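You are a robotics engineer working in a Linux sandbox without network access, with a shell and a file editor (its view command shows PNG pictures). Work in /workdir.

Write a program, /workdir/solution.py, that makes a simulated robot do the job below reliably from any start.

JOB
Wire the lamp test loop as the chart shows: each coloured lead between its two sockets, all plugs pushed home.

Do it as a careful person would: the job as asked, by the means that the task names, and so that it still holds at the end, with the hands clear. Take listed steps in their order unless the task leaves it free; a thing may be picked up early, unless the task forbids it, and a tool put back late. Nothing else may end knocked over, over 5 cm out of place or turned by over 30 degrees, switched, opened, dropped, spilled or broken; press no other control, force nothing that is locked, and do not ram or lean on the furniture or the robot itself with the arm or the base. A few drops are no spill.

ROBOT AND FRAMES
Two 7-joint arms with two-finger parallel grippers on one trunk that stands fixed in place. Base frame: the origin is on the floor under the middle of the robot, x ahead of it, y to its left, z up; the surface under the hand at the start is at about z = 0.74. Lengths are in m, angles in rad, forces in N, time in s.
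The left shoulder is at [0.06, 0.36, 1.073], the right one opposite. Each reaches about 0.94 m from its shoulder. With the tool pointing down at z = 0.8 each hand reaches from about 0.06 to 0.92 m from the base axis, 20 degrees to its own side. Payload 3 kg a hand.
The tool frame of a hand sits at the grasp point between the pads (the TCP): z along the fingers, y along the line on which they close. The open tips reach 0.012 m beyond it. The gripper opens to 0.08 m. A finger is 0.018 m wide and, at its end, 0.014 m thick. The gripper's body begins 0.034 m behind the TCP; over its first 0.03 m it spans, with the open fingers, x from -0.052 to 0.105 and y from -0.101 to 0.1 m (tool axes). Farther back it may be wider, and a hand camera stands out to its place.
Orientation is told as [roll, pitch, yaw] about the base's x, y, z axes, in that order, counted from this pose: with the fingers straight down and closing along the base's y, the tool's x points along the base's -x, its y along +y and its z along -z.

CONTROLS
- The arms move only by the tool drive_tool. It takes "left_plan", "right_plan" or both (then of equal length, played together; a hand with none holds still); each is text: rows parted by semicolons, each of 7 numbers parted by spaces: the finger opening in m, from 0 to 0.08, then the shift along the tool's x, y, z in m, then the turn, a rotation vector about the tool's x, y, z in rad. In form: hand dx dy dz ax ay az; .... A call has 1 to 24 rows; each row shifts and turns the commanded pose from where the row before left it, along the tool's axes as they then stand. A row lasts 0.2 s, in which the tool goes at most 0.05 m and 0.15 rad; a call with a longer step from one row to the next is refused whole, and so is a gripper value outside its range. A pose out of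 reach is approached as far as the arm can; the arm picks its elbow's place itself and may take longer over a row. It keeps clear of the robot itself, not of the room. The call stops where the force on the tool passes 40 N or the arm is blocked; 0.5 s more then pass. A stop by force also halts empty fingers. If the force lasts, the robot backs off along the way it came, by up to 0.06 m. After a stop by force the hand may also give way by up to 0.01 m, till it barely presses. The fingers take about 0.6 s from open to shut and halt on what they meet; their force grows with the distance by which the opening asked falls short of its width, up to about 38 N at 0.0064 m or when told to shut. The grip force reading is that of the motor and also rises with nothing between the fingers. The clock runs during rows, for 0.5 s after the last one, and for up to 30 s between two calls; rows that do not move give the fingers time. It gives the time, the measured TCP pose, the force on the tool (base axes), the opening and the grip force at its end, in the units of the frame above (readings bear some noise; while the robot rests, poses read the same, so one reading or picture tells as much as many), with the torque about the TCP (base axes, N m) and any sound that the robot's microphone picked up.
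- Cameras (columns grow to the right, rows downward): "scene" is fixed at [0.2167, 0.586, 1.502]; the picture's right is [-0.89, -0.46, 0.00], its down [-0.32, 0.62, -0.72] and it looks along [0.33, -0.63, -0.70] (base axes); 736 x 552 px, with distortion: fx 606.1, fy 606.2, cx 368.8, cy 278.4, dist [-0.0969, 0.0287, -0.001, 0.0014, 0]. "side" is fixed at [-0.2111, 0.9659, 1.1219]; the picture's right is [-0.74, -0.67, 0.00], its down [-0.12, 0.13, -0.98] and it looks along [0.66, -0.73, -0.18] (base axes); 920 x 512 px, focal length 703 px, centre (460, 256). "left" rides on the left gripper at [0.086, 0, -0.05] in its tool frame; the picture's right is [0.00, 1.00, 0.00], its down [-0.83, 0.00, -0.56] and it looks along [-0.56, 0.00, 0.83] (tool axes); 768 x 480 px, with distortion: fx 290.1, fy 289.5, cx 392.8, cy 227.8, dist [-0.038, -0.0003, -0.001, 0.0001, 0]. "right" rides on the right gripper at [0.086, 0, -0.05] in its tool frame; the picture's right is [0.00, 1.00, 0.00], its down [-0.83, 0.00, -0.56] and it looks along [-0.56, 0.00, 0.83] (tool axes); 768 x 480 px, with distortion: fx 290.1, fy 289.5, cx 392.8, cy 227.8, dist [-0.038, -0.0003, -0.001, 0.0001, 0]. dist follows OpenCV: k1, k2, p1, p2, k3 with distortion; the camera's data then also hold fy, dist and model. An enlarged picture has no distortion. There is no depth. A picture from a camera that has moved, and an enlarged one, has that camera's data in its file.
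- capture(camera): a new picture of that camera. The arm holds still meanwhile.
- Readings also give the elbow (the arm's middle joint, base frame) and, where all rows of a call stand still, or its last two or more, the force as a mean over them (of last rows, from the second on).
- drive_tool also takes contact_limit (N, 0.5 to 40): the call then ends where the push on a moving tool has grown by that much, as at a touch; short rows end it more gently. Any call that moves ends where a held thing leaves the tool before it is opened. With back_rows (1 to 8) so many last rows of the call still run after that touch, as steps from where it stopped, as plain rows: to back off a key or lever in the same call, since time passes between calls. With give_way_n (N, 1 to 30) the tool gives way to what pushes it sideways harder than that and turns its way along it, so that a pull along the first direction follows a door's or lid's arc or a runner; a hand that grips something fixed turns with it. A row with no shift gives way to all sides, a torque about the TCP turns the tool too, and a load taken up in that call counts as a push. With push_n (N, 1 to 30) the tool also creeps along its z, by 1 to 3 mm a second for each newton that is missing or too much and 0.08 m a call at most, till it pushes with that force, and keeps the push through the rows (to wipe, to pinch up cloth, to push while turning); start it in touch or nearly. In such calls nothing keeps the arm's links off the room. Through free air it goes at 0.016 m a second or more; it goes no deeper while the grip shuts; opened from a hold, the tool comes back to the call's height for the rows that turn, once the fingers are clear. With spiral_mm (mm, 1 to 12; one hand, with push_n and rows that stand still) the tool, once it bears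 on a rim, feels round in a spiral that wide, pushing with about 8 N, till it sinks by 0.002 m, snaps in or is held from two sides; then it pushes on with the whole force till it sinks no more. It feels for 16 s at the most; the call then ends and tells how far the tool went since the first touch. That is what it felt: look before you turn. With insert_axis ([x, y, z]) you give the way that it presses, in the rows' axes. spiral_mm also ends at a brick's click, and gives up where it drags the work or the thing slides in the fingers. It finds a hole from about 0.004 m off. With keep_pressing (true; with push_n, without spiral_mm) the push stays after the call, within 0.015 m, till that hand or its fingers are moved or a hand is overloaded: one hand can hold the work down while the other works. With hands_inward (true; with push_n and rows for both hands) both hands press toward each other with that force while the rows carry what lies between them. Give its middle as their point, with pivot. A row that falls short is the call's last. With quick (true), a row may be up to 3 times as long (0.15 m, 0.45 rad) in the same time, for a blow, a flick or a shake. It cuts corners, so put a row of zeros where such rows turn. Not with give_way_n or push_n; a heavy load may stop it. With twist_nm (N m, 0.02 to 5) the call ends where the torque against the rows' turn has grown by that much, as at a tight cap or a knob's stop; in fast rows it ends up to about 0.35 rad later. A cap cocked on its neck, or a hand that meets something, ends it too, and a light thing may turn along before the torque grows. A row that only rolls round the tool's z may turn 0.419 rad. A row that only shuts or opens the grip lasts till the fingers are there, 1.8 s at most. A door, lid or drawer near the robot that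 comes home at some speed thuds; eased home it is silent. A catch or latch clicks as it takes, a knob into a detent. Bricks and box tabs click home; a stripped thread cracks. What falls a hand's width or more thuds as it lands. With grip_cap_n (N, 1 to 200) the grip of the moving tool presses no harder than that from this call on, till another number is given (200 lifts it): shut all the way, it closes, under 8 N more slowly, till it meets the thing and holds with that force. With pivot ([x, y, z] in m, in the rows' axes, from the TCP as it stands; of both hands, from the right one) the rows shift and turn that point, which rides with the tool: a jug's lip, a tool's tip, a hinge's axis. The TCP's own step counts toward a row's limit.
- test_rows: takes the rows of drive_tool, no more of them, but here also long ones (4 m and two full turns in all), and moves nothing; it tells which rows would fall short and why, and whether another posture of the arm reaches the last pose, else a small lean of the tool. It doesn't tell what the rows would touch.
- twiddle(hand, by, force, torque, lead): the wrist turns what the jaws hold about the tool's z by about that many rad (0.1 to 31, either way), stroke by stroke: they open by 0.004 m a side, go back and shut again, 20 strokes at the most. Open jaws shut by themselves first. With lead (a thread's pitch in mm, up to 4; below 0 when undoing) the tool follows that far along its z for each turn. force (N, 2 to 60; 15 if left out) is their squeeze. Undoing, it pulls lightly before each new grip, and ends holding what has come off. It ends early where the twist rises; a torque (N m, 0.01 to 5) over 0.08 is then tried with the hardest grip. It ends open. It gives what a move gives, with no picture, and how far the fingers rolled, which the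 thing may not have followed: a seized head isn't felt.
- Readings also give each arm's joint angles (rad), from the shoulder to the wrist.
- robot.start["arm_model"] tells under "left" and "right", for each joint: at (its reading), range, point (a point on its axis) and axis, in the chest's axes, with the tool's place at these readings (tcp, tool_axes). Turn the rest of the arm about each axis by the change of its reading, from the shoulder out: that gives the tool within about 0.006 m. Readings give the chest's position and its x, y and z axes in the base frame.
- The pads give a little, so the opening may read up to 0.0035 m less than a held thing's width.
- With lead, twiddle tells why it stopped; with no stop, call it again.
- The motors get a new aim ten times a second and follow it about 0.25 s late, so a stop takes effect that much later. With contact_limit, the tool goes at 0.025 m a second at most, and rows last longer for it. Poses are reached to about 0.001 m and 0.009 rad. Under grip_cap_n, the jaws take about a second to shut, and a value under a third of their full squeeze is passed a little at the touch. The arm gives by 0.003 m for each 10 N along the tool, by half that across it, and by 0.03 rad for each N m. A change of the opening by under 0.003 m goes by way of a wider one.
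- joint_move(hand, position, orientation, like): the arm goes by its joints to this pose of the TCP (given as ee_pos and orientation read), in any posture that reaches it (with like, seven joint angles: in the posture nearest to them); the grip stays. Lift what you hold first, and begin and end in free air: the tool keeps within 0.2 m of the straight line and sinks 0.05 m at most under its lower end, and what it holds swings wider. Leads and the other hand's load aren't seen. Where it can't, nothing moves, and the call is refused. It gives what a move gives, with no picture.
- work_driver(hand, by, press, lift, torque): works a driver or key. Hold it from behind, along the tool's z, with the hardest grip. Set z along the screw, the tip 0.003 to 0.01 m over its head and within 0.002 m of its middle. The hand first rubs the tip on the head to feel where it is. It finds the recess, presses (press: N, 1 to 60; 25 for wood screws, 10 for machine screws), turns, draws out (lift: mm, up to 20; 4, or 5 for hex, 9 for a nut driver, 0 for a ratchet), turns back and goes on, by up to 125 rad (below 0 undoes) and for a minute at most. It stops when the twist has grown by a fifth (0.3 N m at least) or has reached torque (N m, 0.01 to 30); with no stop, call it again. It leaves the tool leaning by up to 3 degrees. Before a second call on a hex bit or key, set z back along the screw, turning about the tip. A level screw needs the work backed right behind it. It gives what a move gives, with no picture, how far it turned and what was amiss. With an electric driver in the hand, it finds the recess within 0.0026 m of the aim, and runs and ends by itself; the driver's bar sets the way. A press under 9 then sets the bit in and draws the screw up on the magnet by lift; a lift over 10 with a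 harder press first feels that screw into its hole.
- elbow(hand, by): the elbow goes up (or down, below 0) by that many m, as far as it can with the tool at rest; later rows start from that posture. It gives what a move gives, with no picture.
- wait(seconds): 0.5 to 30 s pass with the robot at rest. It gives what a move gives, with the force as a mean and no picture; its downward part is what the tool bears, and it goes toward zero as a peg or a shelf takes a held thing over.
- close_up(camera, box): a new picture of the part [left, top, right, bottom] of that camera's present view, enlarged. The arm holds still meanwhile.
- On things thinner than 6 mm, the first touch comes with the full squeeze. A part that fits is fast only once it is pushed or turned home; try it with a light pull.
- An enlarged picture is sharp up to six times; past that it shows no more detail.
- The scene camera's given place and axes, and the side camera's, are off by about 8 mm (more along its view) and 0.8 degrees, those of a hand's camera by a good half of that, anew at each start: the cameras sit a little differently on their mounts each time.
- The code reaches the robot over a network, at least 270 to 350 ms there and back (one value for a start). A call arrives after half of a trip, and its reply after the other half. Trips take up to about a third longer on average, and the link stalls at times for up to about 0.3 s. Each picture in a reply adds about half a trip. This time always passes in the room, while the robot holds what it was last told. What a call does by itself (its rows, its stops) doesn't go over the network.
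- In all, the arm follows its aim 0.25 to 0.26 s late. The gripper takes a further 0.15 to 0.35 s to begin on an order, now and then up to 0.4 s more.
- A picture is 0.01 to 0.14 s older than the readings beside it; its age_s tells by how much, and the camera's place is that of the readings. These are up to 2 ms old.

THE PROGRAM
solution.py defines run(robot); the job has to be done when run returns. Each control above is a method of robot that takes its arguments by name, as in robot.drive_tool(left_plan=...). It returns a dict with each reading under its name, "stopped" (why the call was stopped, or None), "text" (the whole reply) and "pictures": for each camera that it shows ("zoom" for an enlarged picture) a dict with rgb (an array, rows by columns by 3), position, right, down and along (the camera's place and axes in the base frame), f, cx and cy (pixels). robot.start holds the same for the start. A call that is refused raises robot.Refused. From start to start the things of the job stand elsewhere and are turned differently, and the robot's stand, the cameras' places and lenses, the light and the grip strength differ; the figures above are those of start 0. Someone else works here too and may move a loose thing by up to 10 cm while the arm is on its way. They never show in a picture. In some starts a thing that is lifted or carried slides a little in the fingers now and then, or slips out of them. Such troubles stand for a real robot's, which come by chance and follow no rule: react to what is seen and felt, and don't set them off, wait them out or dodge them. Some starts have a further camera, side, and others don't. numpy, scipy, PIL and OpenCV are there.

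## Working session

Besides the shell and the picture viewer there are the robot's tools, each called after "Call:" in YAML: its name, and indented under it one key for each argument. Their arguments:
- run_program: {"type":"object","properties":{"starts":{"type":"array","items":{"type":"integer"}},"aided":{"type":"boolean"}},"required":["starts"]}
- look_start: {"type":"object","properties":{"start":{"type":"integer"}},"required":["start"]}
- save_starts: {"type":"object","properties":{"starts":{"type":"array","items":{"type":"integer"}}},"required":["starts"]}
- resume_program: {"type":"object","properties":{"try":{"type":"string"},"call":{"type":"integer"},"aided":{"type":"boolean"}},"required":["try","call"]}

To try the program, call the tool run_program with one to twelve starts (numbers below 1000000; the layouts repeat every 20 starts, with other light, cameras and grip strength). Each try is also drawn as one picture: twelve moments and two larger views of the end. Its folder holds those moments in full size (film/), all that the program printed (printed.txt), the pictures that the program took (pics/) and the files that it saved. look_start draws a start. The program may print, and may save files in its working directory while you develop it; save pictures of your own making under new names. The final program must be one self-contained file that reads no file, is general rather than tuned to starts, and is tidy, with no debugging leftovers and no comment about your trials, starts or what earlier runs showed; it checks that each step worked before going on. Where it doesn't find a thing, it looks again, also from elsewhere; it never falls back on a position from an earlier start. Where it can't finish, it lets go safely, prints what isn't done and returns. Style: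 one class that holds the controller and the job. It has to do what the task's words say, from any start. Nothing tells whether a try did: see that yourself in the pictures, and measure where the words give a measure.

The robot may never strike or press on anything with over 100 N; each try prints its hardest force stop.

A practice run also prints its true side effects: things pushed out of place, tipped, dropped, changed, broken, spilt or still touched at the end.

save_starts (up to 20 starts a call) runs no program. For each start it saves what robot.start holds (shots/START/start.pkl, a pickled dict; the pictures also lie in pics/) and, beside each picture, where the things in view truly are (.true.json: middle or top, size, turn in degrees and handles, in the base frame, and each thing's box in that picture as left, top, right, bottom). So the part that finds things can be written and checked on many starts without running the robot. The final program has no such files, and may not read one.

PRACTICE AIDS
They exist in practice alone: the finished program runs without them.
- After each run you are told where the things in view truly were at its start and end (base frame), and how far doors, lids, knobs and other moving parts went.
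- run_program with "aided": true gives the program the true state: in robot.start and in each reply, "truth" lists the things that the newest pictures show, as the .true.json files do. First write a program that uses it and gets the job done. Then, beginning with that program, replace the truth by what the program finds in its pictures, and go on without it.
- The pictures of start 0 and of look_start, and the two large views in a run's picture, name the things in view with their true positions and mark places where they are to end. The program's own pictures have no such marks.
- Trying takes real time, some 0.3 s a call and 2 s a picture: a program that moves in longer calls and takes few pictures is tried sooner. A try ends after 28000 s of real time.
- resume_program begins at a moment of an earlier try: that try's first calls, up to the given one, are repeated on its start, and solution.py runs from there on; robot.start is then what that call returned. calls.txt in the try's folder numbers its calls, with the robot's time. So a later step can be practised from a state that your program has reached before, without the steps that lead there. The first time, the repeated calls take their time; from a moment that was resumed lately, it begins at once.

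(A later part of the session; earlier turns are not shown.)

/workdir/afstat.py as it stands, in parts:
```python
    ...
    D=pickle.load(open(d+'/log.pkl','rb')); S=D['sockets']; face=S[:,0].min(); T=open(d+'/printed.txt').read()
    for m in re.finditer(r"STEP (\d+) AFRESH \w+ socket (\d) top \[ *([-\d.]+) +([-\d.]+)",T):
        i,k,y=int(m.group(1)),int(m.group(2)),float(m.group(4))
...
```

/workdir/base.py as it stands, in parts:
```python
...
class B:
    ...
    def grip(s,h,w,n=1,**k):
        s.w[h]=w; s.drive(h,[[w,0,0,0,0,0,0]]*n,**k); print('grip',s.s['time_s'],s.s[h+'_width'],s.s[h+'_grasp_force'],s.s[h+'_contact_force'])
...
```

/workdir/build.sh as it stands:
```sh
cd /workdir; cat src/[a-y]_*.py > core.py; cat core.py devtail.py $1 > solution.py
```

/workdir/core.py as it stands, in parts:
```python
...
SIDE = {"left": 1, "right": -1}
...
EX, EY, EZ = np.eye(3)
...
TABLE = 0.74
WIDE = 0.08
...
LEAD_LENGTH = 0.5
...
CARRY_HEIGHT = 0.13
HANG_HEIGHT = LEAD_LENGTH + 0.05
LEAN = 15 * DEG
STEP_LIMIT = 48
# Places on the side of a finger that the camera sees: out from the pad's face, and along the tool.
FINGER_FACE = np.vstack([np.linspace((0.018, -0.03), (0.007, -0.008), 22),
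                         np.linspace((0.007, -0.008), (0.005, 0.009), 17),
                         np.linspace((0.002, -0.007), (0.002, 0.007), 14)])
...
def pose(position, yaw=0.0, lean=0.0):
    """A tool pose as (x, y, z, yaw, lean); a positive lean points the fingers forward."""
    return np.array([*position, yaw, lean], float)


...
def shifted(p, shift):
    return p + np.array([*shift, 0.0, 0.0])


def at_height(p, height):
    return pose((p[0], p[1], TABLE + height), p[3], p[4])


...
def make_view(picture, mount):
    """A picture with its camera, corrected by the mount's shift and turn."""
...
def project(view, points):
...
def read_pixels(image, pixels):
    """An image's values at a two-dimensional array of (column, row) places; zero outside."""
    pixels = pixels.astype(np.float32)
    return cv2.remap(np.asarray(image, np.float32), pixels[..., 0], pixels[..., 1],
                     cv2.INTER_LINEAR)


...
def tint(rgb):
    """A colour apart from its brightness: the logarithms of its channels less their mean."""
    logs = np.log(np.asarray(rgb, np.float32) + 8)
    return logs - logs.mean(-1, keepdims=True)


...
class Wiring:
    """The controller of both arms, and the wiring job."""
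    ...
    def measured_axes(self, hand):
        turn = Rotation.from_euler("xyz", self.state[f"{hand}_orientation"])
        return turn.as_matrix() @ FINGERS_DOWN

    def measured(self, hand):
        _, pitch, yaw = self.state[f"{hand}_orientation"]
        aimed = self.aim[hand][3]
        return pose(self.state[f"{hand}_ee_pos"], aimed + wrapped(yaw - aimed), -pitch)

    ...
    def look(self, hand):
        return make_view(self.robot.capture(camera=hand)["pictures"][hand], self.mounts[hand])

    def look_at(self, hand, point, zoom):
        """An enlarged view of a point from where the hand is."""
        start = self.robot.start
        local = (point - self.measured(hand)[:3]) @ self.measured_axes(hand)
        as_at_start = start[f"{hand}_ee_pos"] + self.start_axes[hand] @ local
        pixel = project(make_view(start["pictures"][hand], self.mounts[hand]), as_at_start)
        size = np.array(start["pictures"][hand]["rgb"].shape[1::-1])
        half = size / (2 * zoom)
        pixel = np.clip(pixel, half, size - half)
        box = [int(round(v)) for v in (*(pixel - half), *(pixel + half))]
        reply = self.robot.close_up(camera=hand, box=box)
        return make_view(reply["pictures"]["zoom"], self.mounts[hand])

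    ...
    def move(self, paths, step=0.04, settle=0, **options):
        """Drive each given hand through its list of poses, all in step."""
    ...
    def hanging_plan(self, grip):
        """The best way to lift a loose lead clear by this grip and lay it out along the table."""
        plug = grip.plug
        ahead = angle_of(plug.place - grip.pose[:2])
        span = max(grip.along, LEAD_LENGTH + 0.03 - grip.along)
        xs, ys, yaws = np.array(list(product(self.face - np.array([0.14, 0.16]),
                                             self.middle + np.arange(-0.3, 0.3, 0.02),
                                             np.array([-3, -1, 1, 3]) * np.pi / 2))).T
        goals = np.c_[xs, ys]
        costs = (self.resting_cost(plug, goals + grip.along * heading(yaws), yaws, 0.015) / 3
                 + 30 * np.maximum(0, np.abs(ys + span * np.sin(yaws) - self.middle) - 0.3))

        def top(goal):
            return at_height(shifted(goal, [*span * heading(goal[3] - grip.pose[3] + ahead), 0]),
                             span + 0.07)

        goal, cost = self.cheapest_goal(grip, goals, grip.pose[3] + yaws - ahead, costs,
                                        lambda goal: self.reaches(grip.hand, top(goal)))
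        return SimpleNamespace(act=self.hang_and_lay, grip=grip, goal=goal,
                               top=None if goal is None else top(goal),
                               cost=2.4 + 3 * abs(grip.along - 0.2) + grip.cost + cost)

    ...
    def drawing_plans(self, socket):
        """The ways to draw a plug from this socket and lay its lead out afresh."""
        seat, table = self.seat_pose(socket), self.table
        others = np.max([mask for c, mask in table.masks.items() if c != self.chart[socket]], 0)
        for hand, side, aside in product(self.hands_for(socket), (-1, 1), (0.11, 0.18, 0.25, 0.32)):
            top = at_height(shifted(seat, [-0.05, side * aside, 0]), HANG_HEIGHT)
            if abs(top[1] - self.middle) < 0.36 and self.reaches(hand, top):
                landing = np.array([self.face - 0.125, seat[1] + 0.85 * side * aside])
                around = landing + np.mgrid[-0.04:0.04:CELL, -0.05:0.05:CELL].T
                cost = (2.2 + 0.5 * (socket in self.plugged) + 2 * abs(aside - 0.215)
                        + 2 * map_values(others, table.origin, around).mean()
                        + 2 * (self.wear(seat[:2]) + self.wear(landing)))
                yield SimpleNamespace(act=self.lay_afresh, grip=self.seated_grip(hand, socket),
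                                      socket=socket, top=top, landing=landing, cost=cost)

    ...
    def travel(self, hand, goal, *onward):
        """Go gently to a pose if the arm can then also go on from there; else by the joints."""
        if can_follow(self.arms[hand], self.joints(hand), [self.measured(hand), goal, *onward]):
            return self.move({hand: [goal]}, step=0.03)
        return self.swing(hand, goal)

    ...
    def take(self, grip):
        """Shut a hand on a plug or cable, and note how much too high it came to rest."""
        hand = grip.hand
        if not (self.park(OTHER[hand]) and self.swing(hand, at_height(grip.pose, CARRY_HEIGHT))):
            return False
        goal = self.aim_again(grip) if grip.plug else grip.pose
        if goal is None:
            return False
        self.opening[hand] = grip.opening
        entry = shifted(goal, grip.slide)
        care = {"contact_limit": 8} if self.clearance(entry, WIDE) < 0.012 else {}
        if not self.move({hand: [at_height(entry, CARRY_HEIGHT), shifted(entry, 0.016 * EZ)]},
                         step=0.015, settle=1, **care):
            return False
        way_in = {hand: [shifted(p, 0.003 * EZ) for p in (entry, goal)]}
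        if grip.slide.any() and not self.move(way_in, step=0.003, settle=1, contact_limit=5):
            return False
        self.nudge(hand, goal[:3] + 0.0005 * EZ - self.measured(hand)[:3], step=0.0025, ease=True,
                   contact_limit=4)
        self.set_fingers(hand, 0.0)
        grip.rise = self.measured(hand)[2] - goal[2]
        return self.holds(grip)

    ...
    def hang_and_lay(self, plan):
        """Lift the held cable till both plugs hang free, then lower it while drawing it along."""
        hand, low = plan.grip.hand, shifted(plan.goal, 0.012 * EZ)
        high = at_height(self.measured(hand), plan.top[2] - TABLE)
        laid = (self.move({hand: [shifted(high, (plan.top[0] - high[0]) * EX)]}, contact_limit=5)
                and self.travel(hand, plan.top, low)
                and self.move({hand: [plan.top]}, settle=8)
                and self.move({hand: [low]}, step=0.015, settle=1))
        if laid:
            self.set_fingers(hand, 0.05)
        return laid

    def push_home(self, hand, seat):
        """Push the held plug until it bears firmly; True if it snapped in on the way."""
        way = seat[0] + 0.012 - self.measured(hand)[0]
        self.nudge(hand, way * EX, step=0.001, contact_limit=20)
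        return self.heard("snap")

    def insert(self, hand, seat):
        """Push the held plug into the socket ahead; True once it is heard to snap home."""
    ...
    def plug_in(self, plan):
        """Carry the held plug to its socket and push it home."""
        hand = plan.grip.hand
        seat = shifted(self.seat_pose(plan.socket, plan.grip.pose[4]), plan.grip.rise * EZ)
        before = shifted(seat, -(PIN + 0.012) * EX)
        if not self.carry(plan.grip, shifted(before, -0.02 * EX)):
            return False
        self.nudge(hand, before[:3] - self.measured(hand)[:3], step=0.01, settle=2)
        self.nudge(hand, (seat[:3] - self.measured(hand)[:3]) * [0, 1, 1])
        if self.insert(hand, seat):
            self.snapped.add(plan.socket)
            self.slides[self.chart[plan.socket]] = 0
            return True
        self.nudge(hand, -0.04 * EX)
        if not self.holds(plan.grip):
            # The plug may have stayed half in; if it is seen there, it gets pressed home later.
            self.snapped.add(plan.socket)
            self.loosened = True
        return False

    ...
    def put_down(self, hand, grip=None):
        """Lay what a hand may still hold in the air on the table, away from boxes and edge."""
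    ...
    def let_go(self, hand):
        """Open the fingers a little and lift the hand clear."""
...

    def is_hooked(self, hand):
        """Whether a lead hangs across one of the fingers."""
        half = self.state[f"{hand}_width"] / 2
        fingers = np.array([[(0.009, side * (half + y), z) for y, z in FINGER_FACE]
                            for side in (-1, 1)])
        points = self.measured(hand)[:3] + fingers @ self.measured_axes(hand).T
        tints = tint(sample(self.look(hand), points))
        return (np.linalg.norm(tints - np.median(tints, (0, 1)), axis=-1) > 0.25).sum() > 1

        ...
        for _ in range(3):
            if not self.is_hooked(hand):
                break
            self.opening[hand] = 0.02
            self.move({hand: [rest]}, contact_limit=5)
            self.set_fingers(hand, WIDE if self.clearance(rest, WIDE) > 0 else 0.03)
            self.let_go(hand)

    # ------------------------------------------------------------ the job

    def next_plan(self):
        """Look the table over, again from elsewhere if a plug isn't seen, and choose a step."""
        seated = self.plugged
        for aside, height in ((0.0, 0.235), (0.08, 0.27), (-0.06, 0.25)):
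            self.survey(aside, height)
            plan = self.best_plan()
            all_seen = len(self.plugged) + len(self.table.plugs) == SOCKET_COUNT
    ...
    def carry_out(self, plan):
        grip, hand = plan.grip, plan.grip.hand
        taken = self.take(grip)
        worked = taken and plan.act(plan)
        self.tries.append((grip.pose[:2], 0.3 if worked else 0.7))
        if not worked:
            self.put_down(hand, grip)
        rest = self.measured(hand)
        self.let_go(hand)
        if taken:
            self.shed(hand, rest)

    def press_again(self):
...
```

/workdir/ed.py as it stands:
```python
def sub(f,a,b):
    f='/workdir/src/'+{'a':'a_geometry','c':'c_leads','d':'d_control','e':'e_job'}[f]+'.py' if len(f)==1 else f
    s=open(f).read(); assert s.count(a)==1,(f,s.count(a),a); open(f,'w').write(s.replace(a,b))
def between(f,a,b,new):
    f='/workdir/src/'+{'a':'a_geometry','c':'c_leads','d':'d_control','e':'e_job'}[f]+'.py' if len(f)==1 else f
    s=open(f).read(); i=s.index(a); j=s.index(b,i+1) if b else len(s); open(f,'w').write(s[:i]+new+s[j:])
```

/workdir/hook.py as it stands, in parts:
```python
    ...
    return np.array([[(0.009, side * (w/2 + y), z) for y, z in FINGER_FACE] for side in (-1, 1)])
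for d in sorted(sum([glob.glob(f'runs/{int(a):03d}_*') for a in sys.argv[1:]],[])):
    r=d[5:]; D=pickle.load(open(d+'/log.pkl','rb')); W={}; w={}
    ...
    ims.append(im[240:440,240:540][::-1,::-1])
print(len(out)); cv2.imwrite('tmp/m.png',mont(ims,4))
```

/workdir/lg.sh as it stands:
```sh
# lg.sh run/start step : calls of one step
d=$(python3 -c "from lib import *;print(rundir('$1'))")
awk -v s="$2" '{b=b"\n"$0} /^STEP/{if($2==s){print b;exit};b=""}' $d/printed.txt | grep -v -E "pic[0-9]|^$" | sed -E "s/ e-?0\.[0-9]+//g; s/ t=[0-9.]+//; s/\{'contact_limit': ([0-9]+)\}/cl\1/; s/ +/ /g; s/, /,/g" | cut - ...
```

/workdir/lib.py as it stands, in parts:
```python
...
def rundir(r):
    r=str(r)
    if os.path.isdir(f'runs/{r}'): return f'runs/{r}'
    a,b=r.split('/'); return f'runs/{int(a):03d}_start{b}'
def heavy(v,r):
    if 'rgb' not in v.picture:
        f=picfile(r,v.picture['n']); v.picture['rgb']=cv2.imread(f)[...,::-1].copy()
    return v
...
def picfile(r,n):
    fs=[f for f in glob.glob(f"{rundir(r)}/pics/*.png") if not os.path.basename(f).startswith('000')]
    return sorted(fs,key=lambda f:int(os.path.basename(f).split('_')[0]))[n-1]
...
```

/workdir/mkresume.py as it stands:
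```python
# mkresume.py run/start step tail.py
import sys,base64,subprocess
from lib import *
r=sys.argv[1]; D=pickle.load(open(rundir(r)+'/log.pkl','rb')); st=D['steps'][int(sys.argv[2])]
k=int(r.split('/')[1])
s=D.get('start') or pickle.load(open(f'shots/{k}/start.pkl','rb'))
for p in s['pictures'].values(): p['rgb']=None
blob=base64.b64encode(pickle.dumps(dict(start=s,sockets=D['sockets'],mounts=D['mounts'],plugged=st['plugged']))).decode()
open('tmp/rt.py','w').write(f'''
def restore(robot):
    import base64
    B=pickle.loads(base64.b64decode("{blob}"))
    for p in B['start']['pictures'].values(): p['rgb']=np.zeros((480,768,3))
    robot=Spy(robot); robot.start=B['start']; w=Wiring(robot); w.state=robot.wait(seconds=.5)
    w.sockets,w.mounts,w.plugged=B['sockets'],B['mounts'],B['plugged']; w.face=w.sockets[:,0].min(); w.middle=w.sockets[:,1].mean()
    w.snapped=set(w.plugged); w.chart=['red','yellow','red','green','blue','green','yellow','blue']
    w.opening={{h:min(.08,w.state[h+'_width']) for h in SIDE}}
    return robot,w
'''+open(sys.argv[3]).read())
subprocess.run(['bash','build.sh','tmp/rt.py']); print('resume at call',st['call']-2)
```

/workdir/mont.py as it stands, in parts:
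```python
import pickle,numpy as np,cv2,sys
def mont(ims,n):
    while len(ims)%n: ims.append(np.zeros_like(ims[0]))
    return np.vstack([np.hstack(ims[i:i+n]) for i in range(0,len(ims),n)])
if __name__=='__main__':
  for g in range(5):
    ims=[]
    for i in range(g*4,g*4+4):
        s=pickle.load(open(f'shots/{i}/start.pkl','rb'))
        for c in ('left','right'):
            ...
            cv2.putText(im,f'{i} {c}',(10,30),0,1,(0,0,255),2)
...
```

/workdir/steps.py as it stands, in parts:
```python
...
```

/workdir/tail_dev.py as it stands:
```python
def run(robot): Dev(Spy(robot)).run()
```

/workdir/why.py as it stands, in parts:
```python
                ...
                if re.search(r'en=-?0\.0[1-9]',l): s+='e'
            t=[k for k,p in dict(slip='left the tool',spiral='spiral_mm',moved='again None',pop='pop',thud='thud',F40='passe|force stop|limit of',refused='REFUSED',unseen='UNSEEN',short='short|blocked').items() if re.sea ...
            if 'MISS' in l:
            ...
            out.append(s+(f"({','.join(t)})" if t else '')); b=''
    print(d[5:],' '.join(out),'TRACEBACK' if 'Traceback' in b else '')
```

```bash
cd /workdir && rm -rf tmp/src_v4; cp -r src tmp/src_v4; sed -i "s/unseen='UNSEEN',/unseen='UNSEEN',hook='HOOKED',press='PRESS',/; s/'TRACEBACK' if 'Traceback' in b else ''/*[k for k in('Traceback','PRESS') if k in b]/" why.py; python3 why.py 23 | sed 's/(spiral)//g'; grep -h -B2 "passed its limit" runs/023_*/printed.txt | sed 's/, /,/g; s/ e-\?0\.[0-9]*//; s/the force on the tool passed its limit/F!/' | cut -c1-170; grep "^STEP" runs/023_start72/printed.txt | sed 's/ l=15//; s/ en=-\?0.00//' | grep "blue\|AFR" | cut -c1-120
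```

```text
023_start60 0:y1 1:y6 2:g3 3:g5 4:bH20 5:b7 6:b~4 7:b~6 8:b4 9:r~8 10:r2 11:R2(pop) 12:r0
023_start61 0:g5 1:g3 2:y6 3:y~4 4:y1 5:bH17(F40) 6:b4 7:b~6 8:b~5 9:b~5 10:b7 11:rH22 12:r0e 13:r~4 14:r2
023_start64 0:g5 1:g3 2:y1 3:y6 4:r~8 5:r2 6:r~8 7:r~4 8:r0 9:bH18(hook) 10:b~4 11:b4 12:R4(pop) 13:b7
023_start69 0:y1 1:y6 2:g3 3:g5 4:rH20 5:rH24 6:r~4 7:r0 8:r~4 9:r~4 10:r2(MISS w11.5,spiral) 11:r2 12:bH23 13:b7e 14:b4
023_start71 0:y1 1:R1(pop) 2:y6 3:rH26 4:r2 5:r~0 6:r0 7:g~5 8:g3 9:g~4 10:g5 11:b4 12:R4(pop) 13:b7
023_start72 0:g5 1:g3 2:r2(hook) 3:R2(pop) 4:r~4 5:r0 6:bH20 7:bH24 8:b7 9:b~4 10:b4 11:y~6 12:y1 13:R1(pop,short) 14:y~6 15:y6
023_start73 0:y1 1:y6(MISS w11.9,spiral) 2:y~4(unseen) 3:y6(spiral,unseen) 4:g3(spiral,hook) 5:R3(spiral,pop) 6:R3(spiral,pop) 7:g5(spiral,thud,hook) 8:bH16 9:b~4 10:b7 11:b~4(hook) 12:b~5 13:b4 14:r~4 15:r0 16:R0(pop) 17:r~10(hook) 18:r~4 19:r2 PRESS
023_start77 0:y1 1:y6 2:g3 3:g5 4:rH22 5:r0 6:r~5 7:r2 8:b7e(MISS w11.8,F40) 9:b4 10:b7(MISS w2.3,F40) 11:b7
023_start78 0:y1 1:y~6 2:y~8 3:y~5 4:y~6 5:R1(spiral,pop) 6:y~0 7:y6 8:g5 9:g~0 10:g3 11:b~5 12:b4 13:b~4 14:b7 15:rH24 16:r0 17:r2
023_start79 0:y1 1:y6 2:g3 3:g5 4:b~8 5:b4(spiral,hook) 6:b~4 7:b7 8:rH22 9:r2 10:r0
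   again [2.  0.2]
  #142 drive t=319.5 l [0.6095,0.2976,0.7719] o[  0 -15 -85] F[-0.3,0.1,-0.7] w0.0159 {'contact_limit': 8}  
  #143 drive t=321.8 l [0.6096,0.2979,0.7543] o[  0 -15 -85] F[-0.3,0.2,0.6] w0.0159 {'contact_limit': 4} STOP r7: F! at 40 N 
--
  #198 drive t=446.8 r [0.5173,-0.0357,0.8699] o[   0  -15 -118] F[-0.5,-1.3,-0.9] w0.0117   
  #199 drive t=452.4 r [0.5533,-0.2275,0.8693] o[  1 -15  67] F[1.2,20.0,-3.6] w0.0117   
  #200 drive t=453.9 r [0.5548,-0.2328,0.8665] o[  2 -16  51] F[0.5,18.8,-4.3] w0.0117  STOP r4: F! at 43 N 
--
  #239 drive t=535.1 r [0.4678,-0.2036,0.7679] o[  0 -15  38] F[-0.4,0.0,0.5] w0.0326   
  #240 drive t=537.1 r [0.4697,-0.2054,0.7567] o[  0 -15  38] F[-0.2,0.2,-0.8] w0.0326 {'contact_limit': 4}  
  #241 drive t=538.9 r [0.4686,-0.2056,0.7601] o[  0 -15  38] F[-1.6,-0.8,3.9] w0.0023  STOP r2: F! at 40 N 
STEP 3 AFRESH left socket 2 top [0.666 0.295 1.29 ] cost=2.83 
STEP 6 blue l al=0.200 at [0.604 0.203] yaw=-98 sk=-8 hang_and_lay c=2.53/0.05 -> [0.575 0.18 ] yaw=-97 
STEP 7 blue l al=0.245 at [0.562 0.208] yaw=-1 sk=0 hang_and_lay c=2.58/0.04 -> [0.595 0.06 ] yaw=-5 
STEP 8 blue r al=0.000 at [ 0.549 -0.129] yaw=-78 sk=0 plug_in c=0.08/0.04 -> socket 7 
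STEP 9 blue r al=0.035 at [ 0.658 -0.228] yaw=-0 sk=0 slide c=1.50/0.04 -> [ 0.628 -0.228] yaw=-1 
STEP 10 blue r al=0.000 at [ 0.664 -0.227] yaw=0 sk=0 plug_in c=0.50/0.34 -> socket 4 
STEP 13 AFRESH left socket 1 top [ 0.666 -0.047  1.29 ] cost=2.88 
```

```bash
cd /workdir && cat > hookpics.py <<'E'
import sys,re
from lib import *
ims=[]
for d in sorted(sum([glob.glob(f'runs/{int(a):03d}_*') for a in sys.argv[1:]],[])):
    T=open(d+'/printed.txt').read()
    for m in re.finditer(r"pic(\d+) \w+\nHOOKED",T):
        n=int(m[1]); st=re.search(r"STEP (\d+)",T[m.end():])[1]
        im=cv2.resize(cv2.imread(picfile(d[5:],n))[::-1,::-1][:400,120:640],None,fx=.5,fy=.5,interpolation=cv2.INTER_AREA)
        cv2.putText(im,f"{d[14:]} s{st} p{n}",(4,14),0,.5,(255,0,255),2); ims.append(im)
print(len(ims)); cv2.imwrite('tmp/m.png',mont(ims,6))
E
python3 hookpics.py 23; bash lg.sh 23/73 7 40 | tail -17 | cut -c1-120; bash lg.sh 23/72 13 40 | grep -i "short\|blocked" | cut -c1-400
```

```text
13
 #206 drive l [0.6057,-0.1131,0.7906] o[ 0 -15 0] F[0.7,-1.9,0.4] w0.0121 
 #207 drive l [0.6158,-0.1135,0.7909] o[ 0 -14 0] F[-2.3,-1.6,1.7] w0.0121 cl20 STOP r18: touch ['heard: snap']
 #208 drive l [0.6165,-0.1132,0.7898] o[ 0 -15 0] F[0.9,-0.1,-0.1] w0.0262 
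 #209 drive l [0.6083,-0.1129,0.8898] o[ 0 -15 0] F[0.3,0.4,-0.2] w0.0262 
HOOKED
 #211 drive l [0.6155,-0.1133,0.7917] o[ 0 -14 0] F[-0.2,-0.1,-0.1] w0.0202 cl5 
 #212 drive l [0.6159,-0.1139,0.7917] o[ 0 -14 0] F[-0.3,0.1,-0.3] w0.0301 
 #213 drive l [0.6085,-0.1125,0.8887] o[ 0 -14 0] F[0.1,-0.6,-1.0] w0.0301 
HOOKED
 #215 drive l [0.6151,-0.1145,0.7909] o[ 0 -14 0] F[0.6,-0.5,0.1] w0.02 cl5 
 #216 drive l [0.615,-0.1145,0.791] o[ 0 -14 0] F[0.4,0.9,0.0] w0.0304 
 #217 drive l [0.6064,-0.114,0.8901] o[ 0 -14 0] F[-0.4,0.2,-0.1] w0.0304 
HOOKED
 #219 drive l [0.6154,-0.1136,0.7921] o[ 0 -14 0] F[0.0,0.3,0.0] w0.0199 cl5 
 #220 drive l [0.6154,-0.1136,0.7918] o[ 0 -14 0] F[0.1,-0.2,0.1] w0.0299 
 #221 drive l [0.6083,-0.1134,0.889] o[ 0 -14 0] F[0.3,-0.2,-0.4] w0.0299 
STEP 7 green l al=0.000 at [0.577 0.138] yaw=4 sk=0 en=0.00 plug_in l=15 c=0.45/0.04 -> socket 5 
```

View /workdir/tmp/m.png

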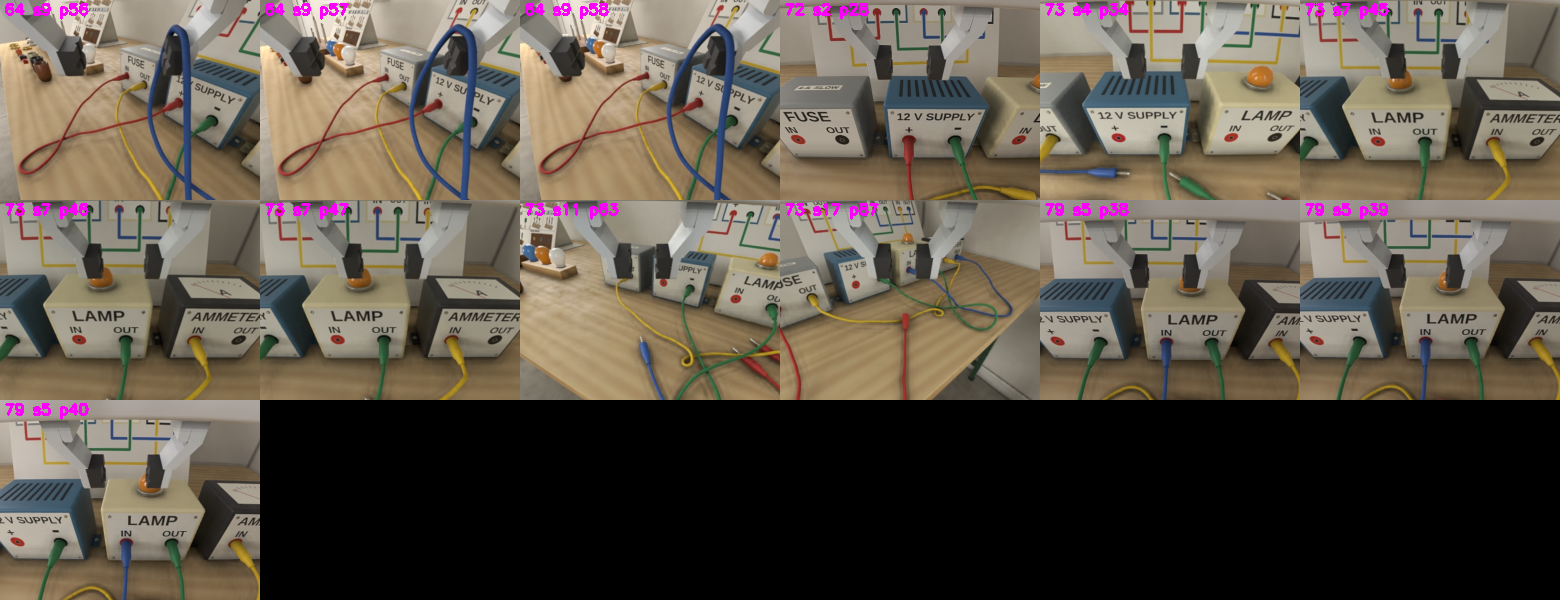

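```bash
cd /workdir && grep -B2 -A1 "thud" runs/023_start73/printed.txt | sed 's/, /,/g; s/ e-\?0\.[0-9]*//' | cut -c1-150; awk '/^STEP 12/{f=1} /^STEP 13/{f=0} f' runs/023_start72/printed.txt | grep "short\|blocked" | sed 's/, /,/g' | cut -c1-420; bash lg.sh 23/73 1 30 | sed -n 9,17p | cut -c1-170; grep -B5 -m1 HOOKED runs/023_start64/printed.txt | sed 's/, /,/g' | cut -c1-100; python3 steps.py 23/72 4 .45 3 4 23/73 2 7 23/77 8 9 10 23/64 10
```

```text
  #194 drive t=480.5 l [0.5777,0.1389,0.7549] o[  0 -15   4] F[-0.1,0.8,0.1] w0.0257 {'contact_limit': 4}  
  #195 drive t=482.3 l [0.5777,0.1389,0.7549] o[  0 -15   4] F[-0.4,-0.6,0.9] w0.0121   
  #196 drive t=484.3 l [0.5786,0.1398,0.8695] o[  0 -15   4] F[1.0,-1.1,-0.2] w0.0121   ['heard: thud']
  #197 drive t=487.0 l [0.5673,-0.1131,0.8695] o[  0 -15   0] F[-0.2,0.7,0.4] w0.0121   
  #296 drive t=738.9 l [0.6683,-0.0475,1.2842] o[  0 -15   0] F[-0.1,-0.3,-0.6] w0.0117 e0.196 {'contact_limit': 5}  ['left hand out of reach,approached as far as the arm can: row 14 (row 14: the arm is stretched; short by 0.007 m and 0.0 rad)']
 #62 drive r [0.4622,0.0692,0.8698] o[ 0 -15 -86] F[-0.5,-0.6,0.5] w0.0113 
 #63 drive r [0.5665,-0.2007,0.871] o[ 0 -15 0] F[-0.5,-0.4,-0.2] w0.0113 
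 #64 drive r [0.5656,-0.2016,0.7898] o[ 0 -15 0] F[-0.3,-0.9,-0.8] w0.0113 
 #65 drive r [0.5866,-0.2014,0.7917] o[ 0 -15 0] F[0.3,-1.2,0.1] w0.0113 
 #66 drive r [0.5866,-0.2013,0.7917] o[ 0 -15 0] F[-0.2,-0.2,-0.7] w0.0113 
 #67 drive r [0.5983,-0.2004,0.79] o[ 0 -15 0] F[-0.5,0.6,0.0] w0.0113 cl6 STOP r9: touch 
 #68 drive r [0.6157,-0.202,0.7918] o[ 0 -14 1] F[-2.6,-0.1,1.2] w0.0113 {'push_n': 18,'spiral_mm': 5} STOP r4: it sank and bears again,or is held fro
 #69 drive r [0.6159,-0.202,0.7907] o[ -1 -13 1] F[-1.9,-0.1,1.2] w0.0116 cl20 STOP r10: touch 
 #70 drive r [0.6167,-0.2016,0.7909] o[ -1 -14 1] F[0.3,-0.1,-0.2] w0.0176 
  #212 drive t=466.9 r [0.4936,-0.0585,0.8901] o[  0 -15  54] F[0.9,-1.1,-0.1] w0.002 e-0.3018   
  #213 drive t=470.1 r [0.4933,0.0502,0.7696] o[  0 -15  54] F[0.2,0.0,0.3] w0.0022 e-0.2033   
  #214 drive t=472.1 r [0.493,0.05,0.7694] o[  0 -15  54] F[0.9,-0.1,-0.3] w0.0502 e-0.2066   
  #215 drive t=474.2 r [0.4925,0.0504,0.8896] o[  0 -15  54] F[1.2,0.3,-1.0] w0.0502 e-0.2507   
  #216 pic56 right
HOOKED
```

View /workdir/tmp/m.png

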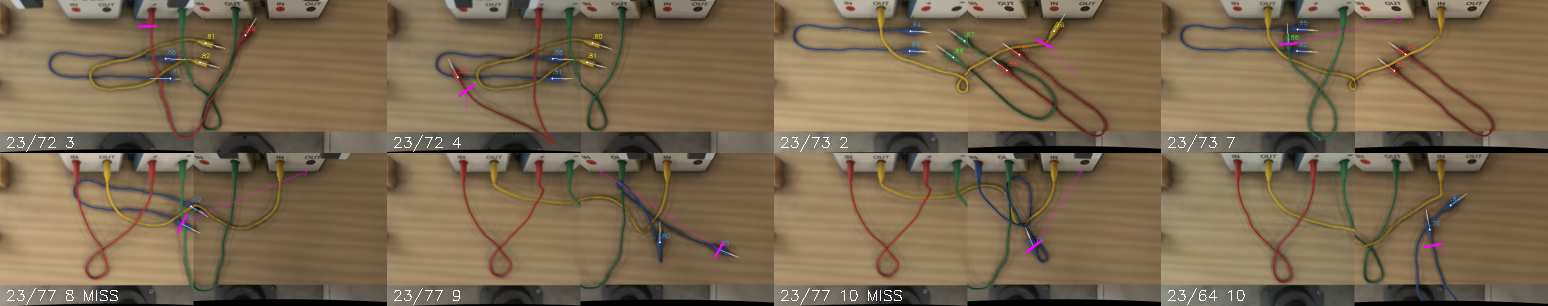

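```bash
cd /workdir && python3 - <<'E'
from core import *
from lib import *
r='23/72'; D=pickle.load(open(rundir(r)+'/log.pkl','rb')); ims=[]
for i,st in enumerate(D['steps'][:10]):
    v=heavy(st['views']['left'],r); u=project(v,np.array([.59,.41,.765])).round().astype(int)
    im=cv2.resize(v.picture['rgb'][u[1]-25:u[1]+25,u[0]-35:u[0]+35,::-1],None,fx=2,fy=2); 
    if ims: print(i,round(float(np.abs(im.astype(int)-last).mean()),1),end='; ')
    last=im.copy(); ims.append(im)
E
bash lg.sh 23/72 3 12 | sed -n 7,10p | cut -c1-100
```

```text
1 5.6; 2 4.1; 3 3.3; 4 12.1; 5 2.2; 6 6.8; 7 4.7; 8 3.2; 9 4.3;  #117 drive l [0.686,0.0446,0.791] o[ 0 -15 0] F[0.8,0.0,-0.5] w0.0114 
 #118 drive l [0.7107,0.0443,0.7905] o[ 0 -15 0] F[0.7,1.0,-0.5] w0.0114 cl6 STOP r15: touch 
 #119 drive l [0.7158,0.0442,0.7904] o[ 0 -15 0] F[-0.1,1.0,-0.3] w0.0114 cl20 STOP r14: touch ['hea
 #120 drive l [0.7158,0.0443,0.7897] o[ 0 -15 0] F[0.4,-0.1,0.3] w0.0254 
```

```bash
cd /workdir && cat > tmp/p3.py <<'E'
import sys; sys.path.insert(0,'/workdir')
from ed import *
between('d','    def look_at(self, hand, point, zoom):','        half = size / (2 * zoom)','''    def pixels_of(self, hand, points):
        """Where a hand's camera sees points that are given in its tool frame."""
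        start = self.robot.start
        as_at_start = start[f"{hand}_ee_pos"] + points @ self.start_axes[hand].T
        return project(make_view(start["pictures"][hand], self.mounts[hand]), as_at_start)

    def look_at(self, hand, point, zoom):
        """An enlarged view of a point from where the hand is."""
        pixel = self.pixels_of(hand, (point - self.measured(hand)[:3]) @ self.measured_axes(hand))
        size = np.array(self.robot.start["pictures"][hand]["rgb"].shape[1::-1])
''')
between('e','    def is_hooked(self, hand):','    # ------------------------------------------------------------ the job','''    def hooked_side(self, hand):
        """The sign of the tool's y at a finger across which a lead hangs, or 0."""
        half = self.state[f"{hand}_width"] / 2
        fingers = np.array([[(0.009, side * (half + y), z) for y, z in FINGER_FACE]
                            for side in (-1, 1)])
        tints = tint(read_pixels(self.look(hand).picture["rgb"], self.pixels_of(hand, fingers)))
        counts = (np.linalg.norm(tints - np.median(tints, (0, 1)), axis=-1) > 0.25).sum(1)
        return (-1, 1)[counts.argmax()] if counts.max() > 3 else 0

    def shed(self, hand):
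        """Lower a lead that stayed on a finger to the table, and draw the finger from under it."""
        for _ in range(3):
            side = self.hooked_side(hand)
            if not side:
                break
            y = self.middle + 0.12 * SIDE[hand] - 0.08 * side
            low = pose((self.face - 0.13, y, TABLE + 0.04), 0.0, LEAN)
            self.opening[hand] = WIDE
            if self.travel(hand, at_height(low, CARRY_HEIGHT), low):
                self.move({hand: [low, shifted(low, 0.16 * side * EY)]}, contact_limit=4)
            self.let_go(hand)

''')
sub('e','''        if not worked:
            self.put_down(hand, grip)
        rest = self.measured(hand)
        self.let_go(hand)
        if taken:
            self.shed(hand, rest)
''','''        if not worked:
            self.loosened |= taken
            self.put_down(hand, grip)
        self.let_go(hand)
        if taken:
            self.shed(hand)
''')
sub('e','''            self.snapped.add(plan.socket)
            self.loosened = True
''','''            self.snapped.add(plan.socket)
''')
between('e','        hand, low = plan.grip.hand, shifted(plan.goal, 0.012 * EZ)','    def push_home','''        hand, low = plan.grip.hand, shifted(plan.goal, 0.03 * EZ)
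        high = at_height(self.measured(hand), plan.top[2] - TABLE)
        high[:2] = plan.top[0], self.middle + np.clip(high[1] - self.middle, -HANG_ROOM, HANG_ROOM)
        return (self.move({hand: [high]}, contact_limit=5)
                and self.travel(hand, plan.top, low)
                and self.move({hand: [plan.top]}, settle=8)
                and self.move({hand: [low]}, step=0.015, settle=1))

''')
sub('e','np.sin(yaws) - self.middle) - 0.3))','np.sin(yaws) - self.middle) - HANG_ROOM))')
sub('e','abs(top[1] - self.middle) < 0.36','abs(top[1] - self.middle) < HANG_ROOM')
sub('a','HANG_HEIGHT = LEAD_LENGTH + 0.05\n','HANG_HEIGHT = LEAD_LENGTH + 0.05\nHANG_ROOM = 0.3\nPULL_LIMIT = 12\n')
sub('e','return self.move({hand: [goal]}, step=0.03)','return self.move({hand: [goal]}, step=0.03, contact_limit=PULL_LIMIT)')
sub('e','''        hand = grip.hand
        return (self.move({hand: [at_height(self.measured(hand), CARRY_HEIGHT)]}, step=0.02)
''','''        hand = grip.hand
        lifted = at_height(self.measured(hand), CARRY_HEIGHT)
        return (self.move({hand: [lifted]}, step=0.02, contact_limit=PULL_LIMIT)
''')
t=open('devtail.py').read().replace('is_hooked','hooked_side'); open('devtail.py','w').write(t)
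E
python3 tmp/p3.py; cat > tail_x.py <<'E'
def run(robot):
    robot,w=restore(robot)
    w.shed('right'); print('hooked',w.hooked_side('right'))
E
python3 mkresume.py 23/64 9 tail_x.py
python3 - <<'E'
import re
from core import *
from lib import *
class R: pass
res=[]
for d in sorted(glob.glob('runs/023_*')):
    D=pickle.load(open(d+'/log.pkl','rb')); rb=R(); rb.start=D['start']; w=Wiring(rb); w.mounts=D['mounts']
    for m in re.finditer(r"w([\d.]+) e.*\n.* pic(\d+) (\w+)\n(?=HOOKED|STEP)",open(d+'/printed.txt').read()):
        f=np.array([[(0.009,s*(float(m[1])/2+y),z) for y,z in FINGER_FACE] for s in(-1,1)]); pf=picfile(d[5:],int(m[2]))
        t=tint(read_pixels(cv2.imread(pf)[...,::-1],w.pixels_of(m[3],f)))
        res.append((int((np.linalg.norm(t-np.median(t,(0,1)),axis=-1)>.25).sum(1).max()),d[-2:],m[2]))
print(len(res),sorted(res)[::-1][:9])
E
```

```text
resume at call 200
157 [(8, '64', '58'), (8, '64', '57'), (8, '64', '56'), (2, '79', '40'), (2, '79', '39'), (2, '79', '38'), (2, '73', '63'), (2, '73', '47'), (2, '73', '46')]
```

Call:
resume_program:
  try: "023_start64"
  call: 215

```text
start 64: the program ran to its end; ended at 495 s after 7 calls; force stops 0; side effects: none; picture: runs/024_start64/film.png
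truly, at the start (base frame, m): red test lead middle [0.576, -0.284, 0.743]; red banana plug middle [0.54, -0.139, 0.746], turned 110.0 degrees; red banana plug middle [0.581, -0.126, 0.746], turned 85.0 degrees; yellow test lead middle [0.474, 0.244, 0.744]; yellow banana plug middle [0.404, 0.096, 0.746], turned -25.0 degrees; yellow banana plug middle [0.464, 0.094, 0.746], turned -112.0 degrees; blue test lead middle [0.492, 0.184, 0.743]; blue banana plug middle [0.542, 0.033, 0.746], turned -165.0 degrees; blue banana plug middle [0.582, 0.058, 0.746], turned -161.0 degrees; green test lead middle [0.428, -0.136, 0.743]; green banana plug middle [0.414, 0.019, 0.746], turned 90.0 degrees; green banana plug middle [0.458, 0.017, 0.746], turned 63.0 degrees; opal round bulb middle [0.63, 0.434, 0.783], turned 90.0 degrees; brown bulb holder middle [0.49, 0.445, 0.765], turned 90.0 degrees
truly, at the end (base frame, m): red test lead middle [0.487, 0.163, 0.76]; red banana plug middle [0.626, 0.094, 0.782], turned -92.0 degrees; red banana plug middle [0.626, 0.242, 0.782], turned 94.0 degrees; yellow test lead middle [0.525, -0.013, 0.758]; yellow banana plug middle [0.626, 0.182, 0.782], turned 95.0 degrees; yellow banana plug middle [0.626, -0.202, 0.782], turned -89.0 degrees; blue test lead middle [0.486, -0.053, 0.758]; blue banana plug middle [0.439, -0.142, 0.748], turned -8.0 degrees; blue banana plug middle [0.574, -0.223, 0.747], turned -142.0 degrees; green test lead middle [0.488, -0.044, 0.755]; green banana plug middle [0.626, -0.114, 0.782], turned 59.0 degrees; green banana plug middle [0.626, 0.034, 0.782], turned 16.0 degrees; brown bulb holder middle [0.49, 0.445, 0.765], turned 90.0 degrees; black bulb holder middle [0.49, 0.515, 0.765],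 turned 90.0 degrees; opal round bulb middle [0.63, 0.434, 0.783], turned 90.0 degrees; cream bulb holder middle [0.49, 0.585, 0.765], turned 90.0 degrees
  #1 wait t=475.5   
  #2 pic1 right
  #3 drive t=480.9 r [0.5041, -0.0503, 0.8703] o[  0 -15   0] F[-0.3, -0.3, -0.2] w0.0803 e-0.2448 {'contact_limit': 12}  
  #4 drive t=491.7 r [0.5035, -0.2107, 0.7804] o[  0 -15   0] F[0.3, -0.1, -0.4] w0.0803 e-0.2685 {'contact_limit': 4}  
  #5 drive t=493.7 r [0.5034, -0.211, 0.8898] o[  0 -15   0] F[0.3, -0.4, -0.1] w0.0803 e-0.3252   
  #6 pic2 right
  #7 pic3 right
hooked 0
```

```bash
cd /workdir && bash build.sh tail_dev.py && rm -rf tmp/src_v5 && cp -r src tmp/src_v5
```

```text
(no output)
```

Call:
run_program:
  starts: [62,63,65,66,67,68,70,74,75,76,97]

```text
start 62: the program ran to its end; ended at 1286 s after 473 calls; force stops 2, the hardest at 56 N; side effects: none; picture: runs/025_start62/film.png
truly, at the start (base frame, m): red test lead middle [0.705, -0.195, 0.743]; red banana plug middle [0.652, -0.062, 0.746], turned 135.0 degrees; red banana plug middle [0.689, -0.038, 0.746], turned 95.0 degrees; yellow test lead middle [0.477, 0.313, 0.724]; yellow banana plug middle [0.514, 0.164, 0.746], turned -153.0 degrees; yellow banana plug middle [0.552, 0.185, 0.746], turned -150.0 degrees; blue test lead middle [0.701, 0.219, 0.743]; blue banana plug middle [0.665, 0.067, 0.746], turned 85.0 degrees; blue banana plug middle [0.709, 0.063, 0.746], turned 74.0 degrees; green test lead middle [0.562, -0.228, 0.743]; green banana plug middle [0.559, -0.072, 0.746], turned 85.0 degrees; green banana plug middle [0.603, -0.077, 0.746], turned 59.0 degrees; brown bulb holder middle [0.59, 0.445, 0.765], turned 90.0 degrees; opal round bulb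 middle [0.73, 0.434, 0.783], turned 90.0 degrees; amber round bulb middle [0.73, 0.506, 0.783], turned 90.0 degrees; black bulb holder middle [0.59, 0.515, 0.765], turned 90.0 degrees
truly, at the end (base frame, m): red test lead middle [0.583, 0.139, 0.76]; red banana plug middle [0.726, 0.094, 0.782], turned 152.0 degrees; red banana plug middle [0.726, 0.242, 0.782], turned 128.0 degrees; yellow test lead middle [0.643, -0.042, 0.774]; yellow banana plug middle [0.726, 0.182, 0.782], turned -90.0 degrees; yellow banana plug middle [0.726, -0.202, 0.782], turned -90.0 degrees; blue test lead middle [0.611, -0.146, 0.785]; blue banana plug middle [0.726, -0.262, 0.782], turned -90.0 degrees; blue banana plug middle [0.726, -0.054, 0.782], turned 90.0 degrees; green test lead middle [0.624, -0.09, 0.785]; green banana plug middle [0.726, 0.034, 0.782], turned -70.0 degrees; green banana plug middle [0.726, -0.114, 0.782], turned -70.0 degrees; brown bulb holder middle [0.59, 0.445, 0.765], turned 90.0 degrees; black bulb holder middle [0.59, 0.515, 0.765], turned 90.0 degrees; cream bulb holder middle [0.59, 0.585, 0.765], turned 90.0 degrees; opal round bulb middle [0.73, 0.434, 0.783], turned 90.0 degrees
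                                                                                                                                                                                                                                                                                                                                                                                                                                                                                                                                                                                                                                                                                                                                                                                                                                                                                                                                                                                                                                                                                                                                                                                                                                                                                                                                                                                                                                                                                                                                                                                                                                                                                                                                                                                                                                                                                                                                                                                                                                                                                                                                                                                                                                                                                                                                                                                                                                                                                                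                                                
RESULT 27 steps 14 misses [0, 1, 2, 3, 4, 5, 6, 7]

start 63: the program ran to its end; ended at 1042 s after 374 calls; force stops 0; side effects: none; picture: runs/025_start63/film.png
truly, at the start (base frame, m): red test lead middle [0.541, -0.35, 0.743]; red banana plug middle [0.553, -0.195, 0.746], turned 81.0 degrees; red banana plug middle [0.596, -0.204, 0.746], turned 60.0 degrees; yellow test lead middle [0.487, 0.116, 0.743]; yellow banana plug middle [0.438, -0.033, 0.746], turned 106.0 degrees; yellow banana plug middle [0.474, -0.037, 0.746], turned 30.0 degrees; blue test lead middle [0.507, 0.09, 0.744]; blue banana plug middle [0.573, -0.051, 0.746], turned -151.0 degrees; blue banana plug middle [0.61, -0.026, 0.746], turned -153.0 degrees; green test lead middle [0.4, -0.368, 0.741]; green banana plug middle [0.45, -0.22, 0.746], turned -21.0 degrees; green banana plug middle [0.489, -0.24, 0.746], turned -19.0 degrees; brown bulb holder middle [0.49, 0.345, 0.765], turned 90.0 degrees
truly, at the end (base frame, m): red test lead middle [0.497, 0.034, 0.759]; red banana plug middle [0.626, -0.006, 0.782], turned 80.0 degrees; red banana plug middle [0.626, 0.142, 0.782], turned 90.0 degrees; yellow test lead middle [0.542, -0.115, 0.755]; yellow banana plug middle [0.626, 0.082, 0.782], turned 96.0 degrees; yellow banana plug middle [0.626, -0.302, 0.782], turned -120.0 degrees; blue test lead middle [0.524, -0.265, 0.763]; blue banana plug middle [0.626, -0.362, 0.782], turned 90.0 degrees; blue banana plug middle [0.626, -0.154, 0.782], turned 90.0 degrees; green test lead middle [0.487, -0.101, 0.757]; green banana plug middle [0.626, -0.066, 0.782], turned 38.0 degrees; green banana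 plug middle [0.626, -0.214, 0.782], turned 90.0 degrees; brown bulb holder middle [0.49, 0.345, 0.765], turned 90.0 degrees; black bulb holder middle [0.49, 0.415, 0.765], turned 90.0 degrees; cream bulb holder middle [0.49, 0.485, 0.765], turned 90.0 degrees; opal round bulb middle [0.63, 0.334, 0.783], turned 90.0 degrees
                                                                                                                                                                                                                                                                                                                                                                                                                                                                                                                                                                                                                                                                                                                                                                                                                                                                                                                                                                                                                                                                                                                                                                                                                                                                                                                                                                                                                                                                                                                                                                                                                                                                                                                                                                                                                                                                                                                                                                                                                                                                                                                                                         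                                                                                                                                                                                                                                                                                                                                                                                        
RESULT 13 steps 1 misses [0, 1, 2, 3, 4, 5, 6, 7]

start 65: the program ran to its end; ended at 691 s after 277 calls; force stops 0; side effects: none; picture: runs/025_start65/film.png
truly, at the start (base frame, m): red test lead middle [0.598, -0.295, 0.743]; red banana plug middle [0.598, -0.139, 0.746], turned 85.0 degrees; red banana plug middle [0.641, -0.145, 0.746], turned 64.0 degrees; yellow test lead middle [0.45, 0.311, 0.742]; yellow banana plug middle [0.465, 0.156, 0.746], turned 175.0 degrees; yellow banana plug middle [0.508, 0.166, 0.746], turned 177.0 degrees; blue test lead middle [0.659, 0.157, 0.743]; blue banana plug middle [0.618, 0.021, 0.746], turned 59.0 degrees; blue banana plug middle [0.656, -0.001, 0.746], turned 80.0 degrees; green test lead middle [0.437, -0.13, 0.728]; green banana plug middle [0.478, 0.018, 0.746], turned -30.0 degrees; green banana plug middle [0.517, -0.004, 0.746], turned -30.0 degrees; opal round bulb middle [0.68, 0.434, 0.783], turned 90.0 degrees; brown bulb holder middle [0.54, 0.445, 0.765], turned 90.0 degrees; amber round bulb middle [0.68, 0.506, 0.783], turned 90.0 degrees; bulb rack middle [0.68, 0.506, 0.753], turned -90.0 degrees
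truly, at the end (base frame, m): red test lead middle [0.539, 0.167, 0.76]; red banana plug middle [0.676, 0.094, 0.782], turned -102.0 degrees; red banana plug middle [0.676, 0.242, 0.782], turned -44.0 degrees; yellow test lead middle [0.568, 0.009, 0.762]; yellow banana plug middle [0.676, 0.182, 0.782], turned -94.0 degrees; yellow banana plug middle [0.675, -0.202, 0.782], turned -106.0 degrees; blue test lead middle [0.589, -0.172, 0.757]; blue banana plug middle [0.676, -0.262, 0.782], turned -124.0 degrees; blue banana plug middle [0.676, -0.054, 0.782], turned -2.0 degrees; green test lead middle [0.56, 0.02, 0.766]; green banana plug middle [0.676, -0.114, 0.782], turned -90.0 degrees; green banana plug middle [0.675, 0.034, 0.782], turned 88.0 degrees; brown bulb holder middle [0.54, 0.445, 0.765], turned 90.0 degrees; black bulb holder middle [0.54, 0.515, 0.765], turned 90.0 degrees; cream bulb holder middle [0.54, 0.585, 0.765], turned 90.0 degrees; opal round bulb middle [0.68, 0.434, 0.783], turned 90.0 degrees
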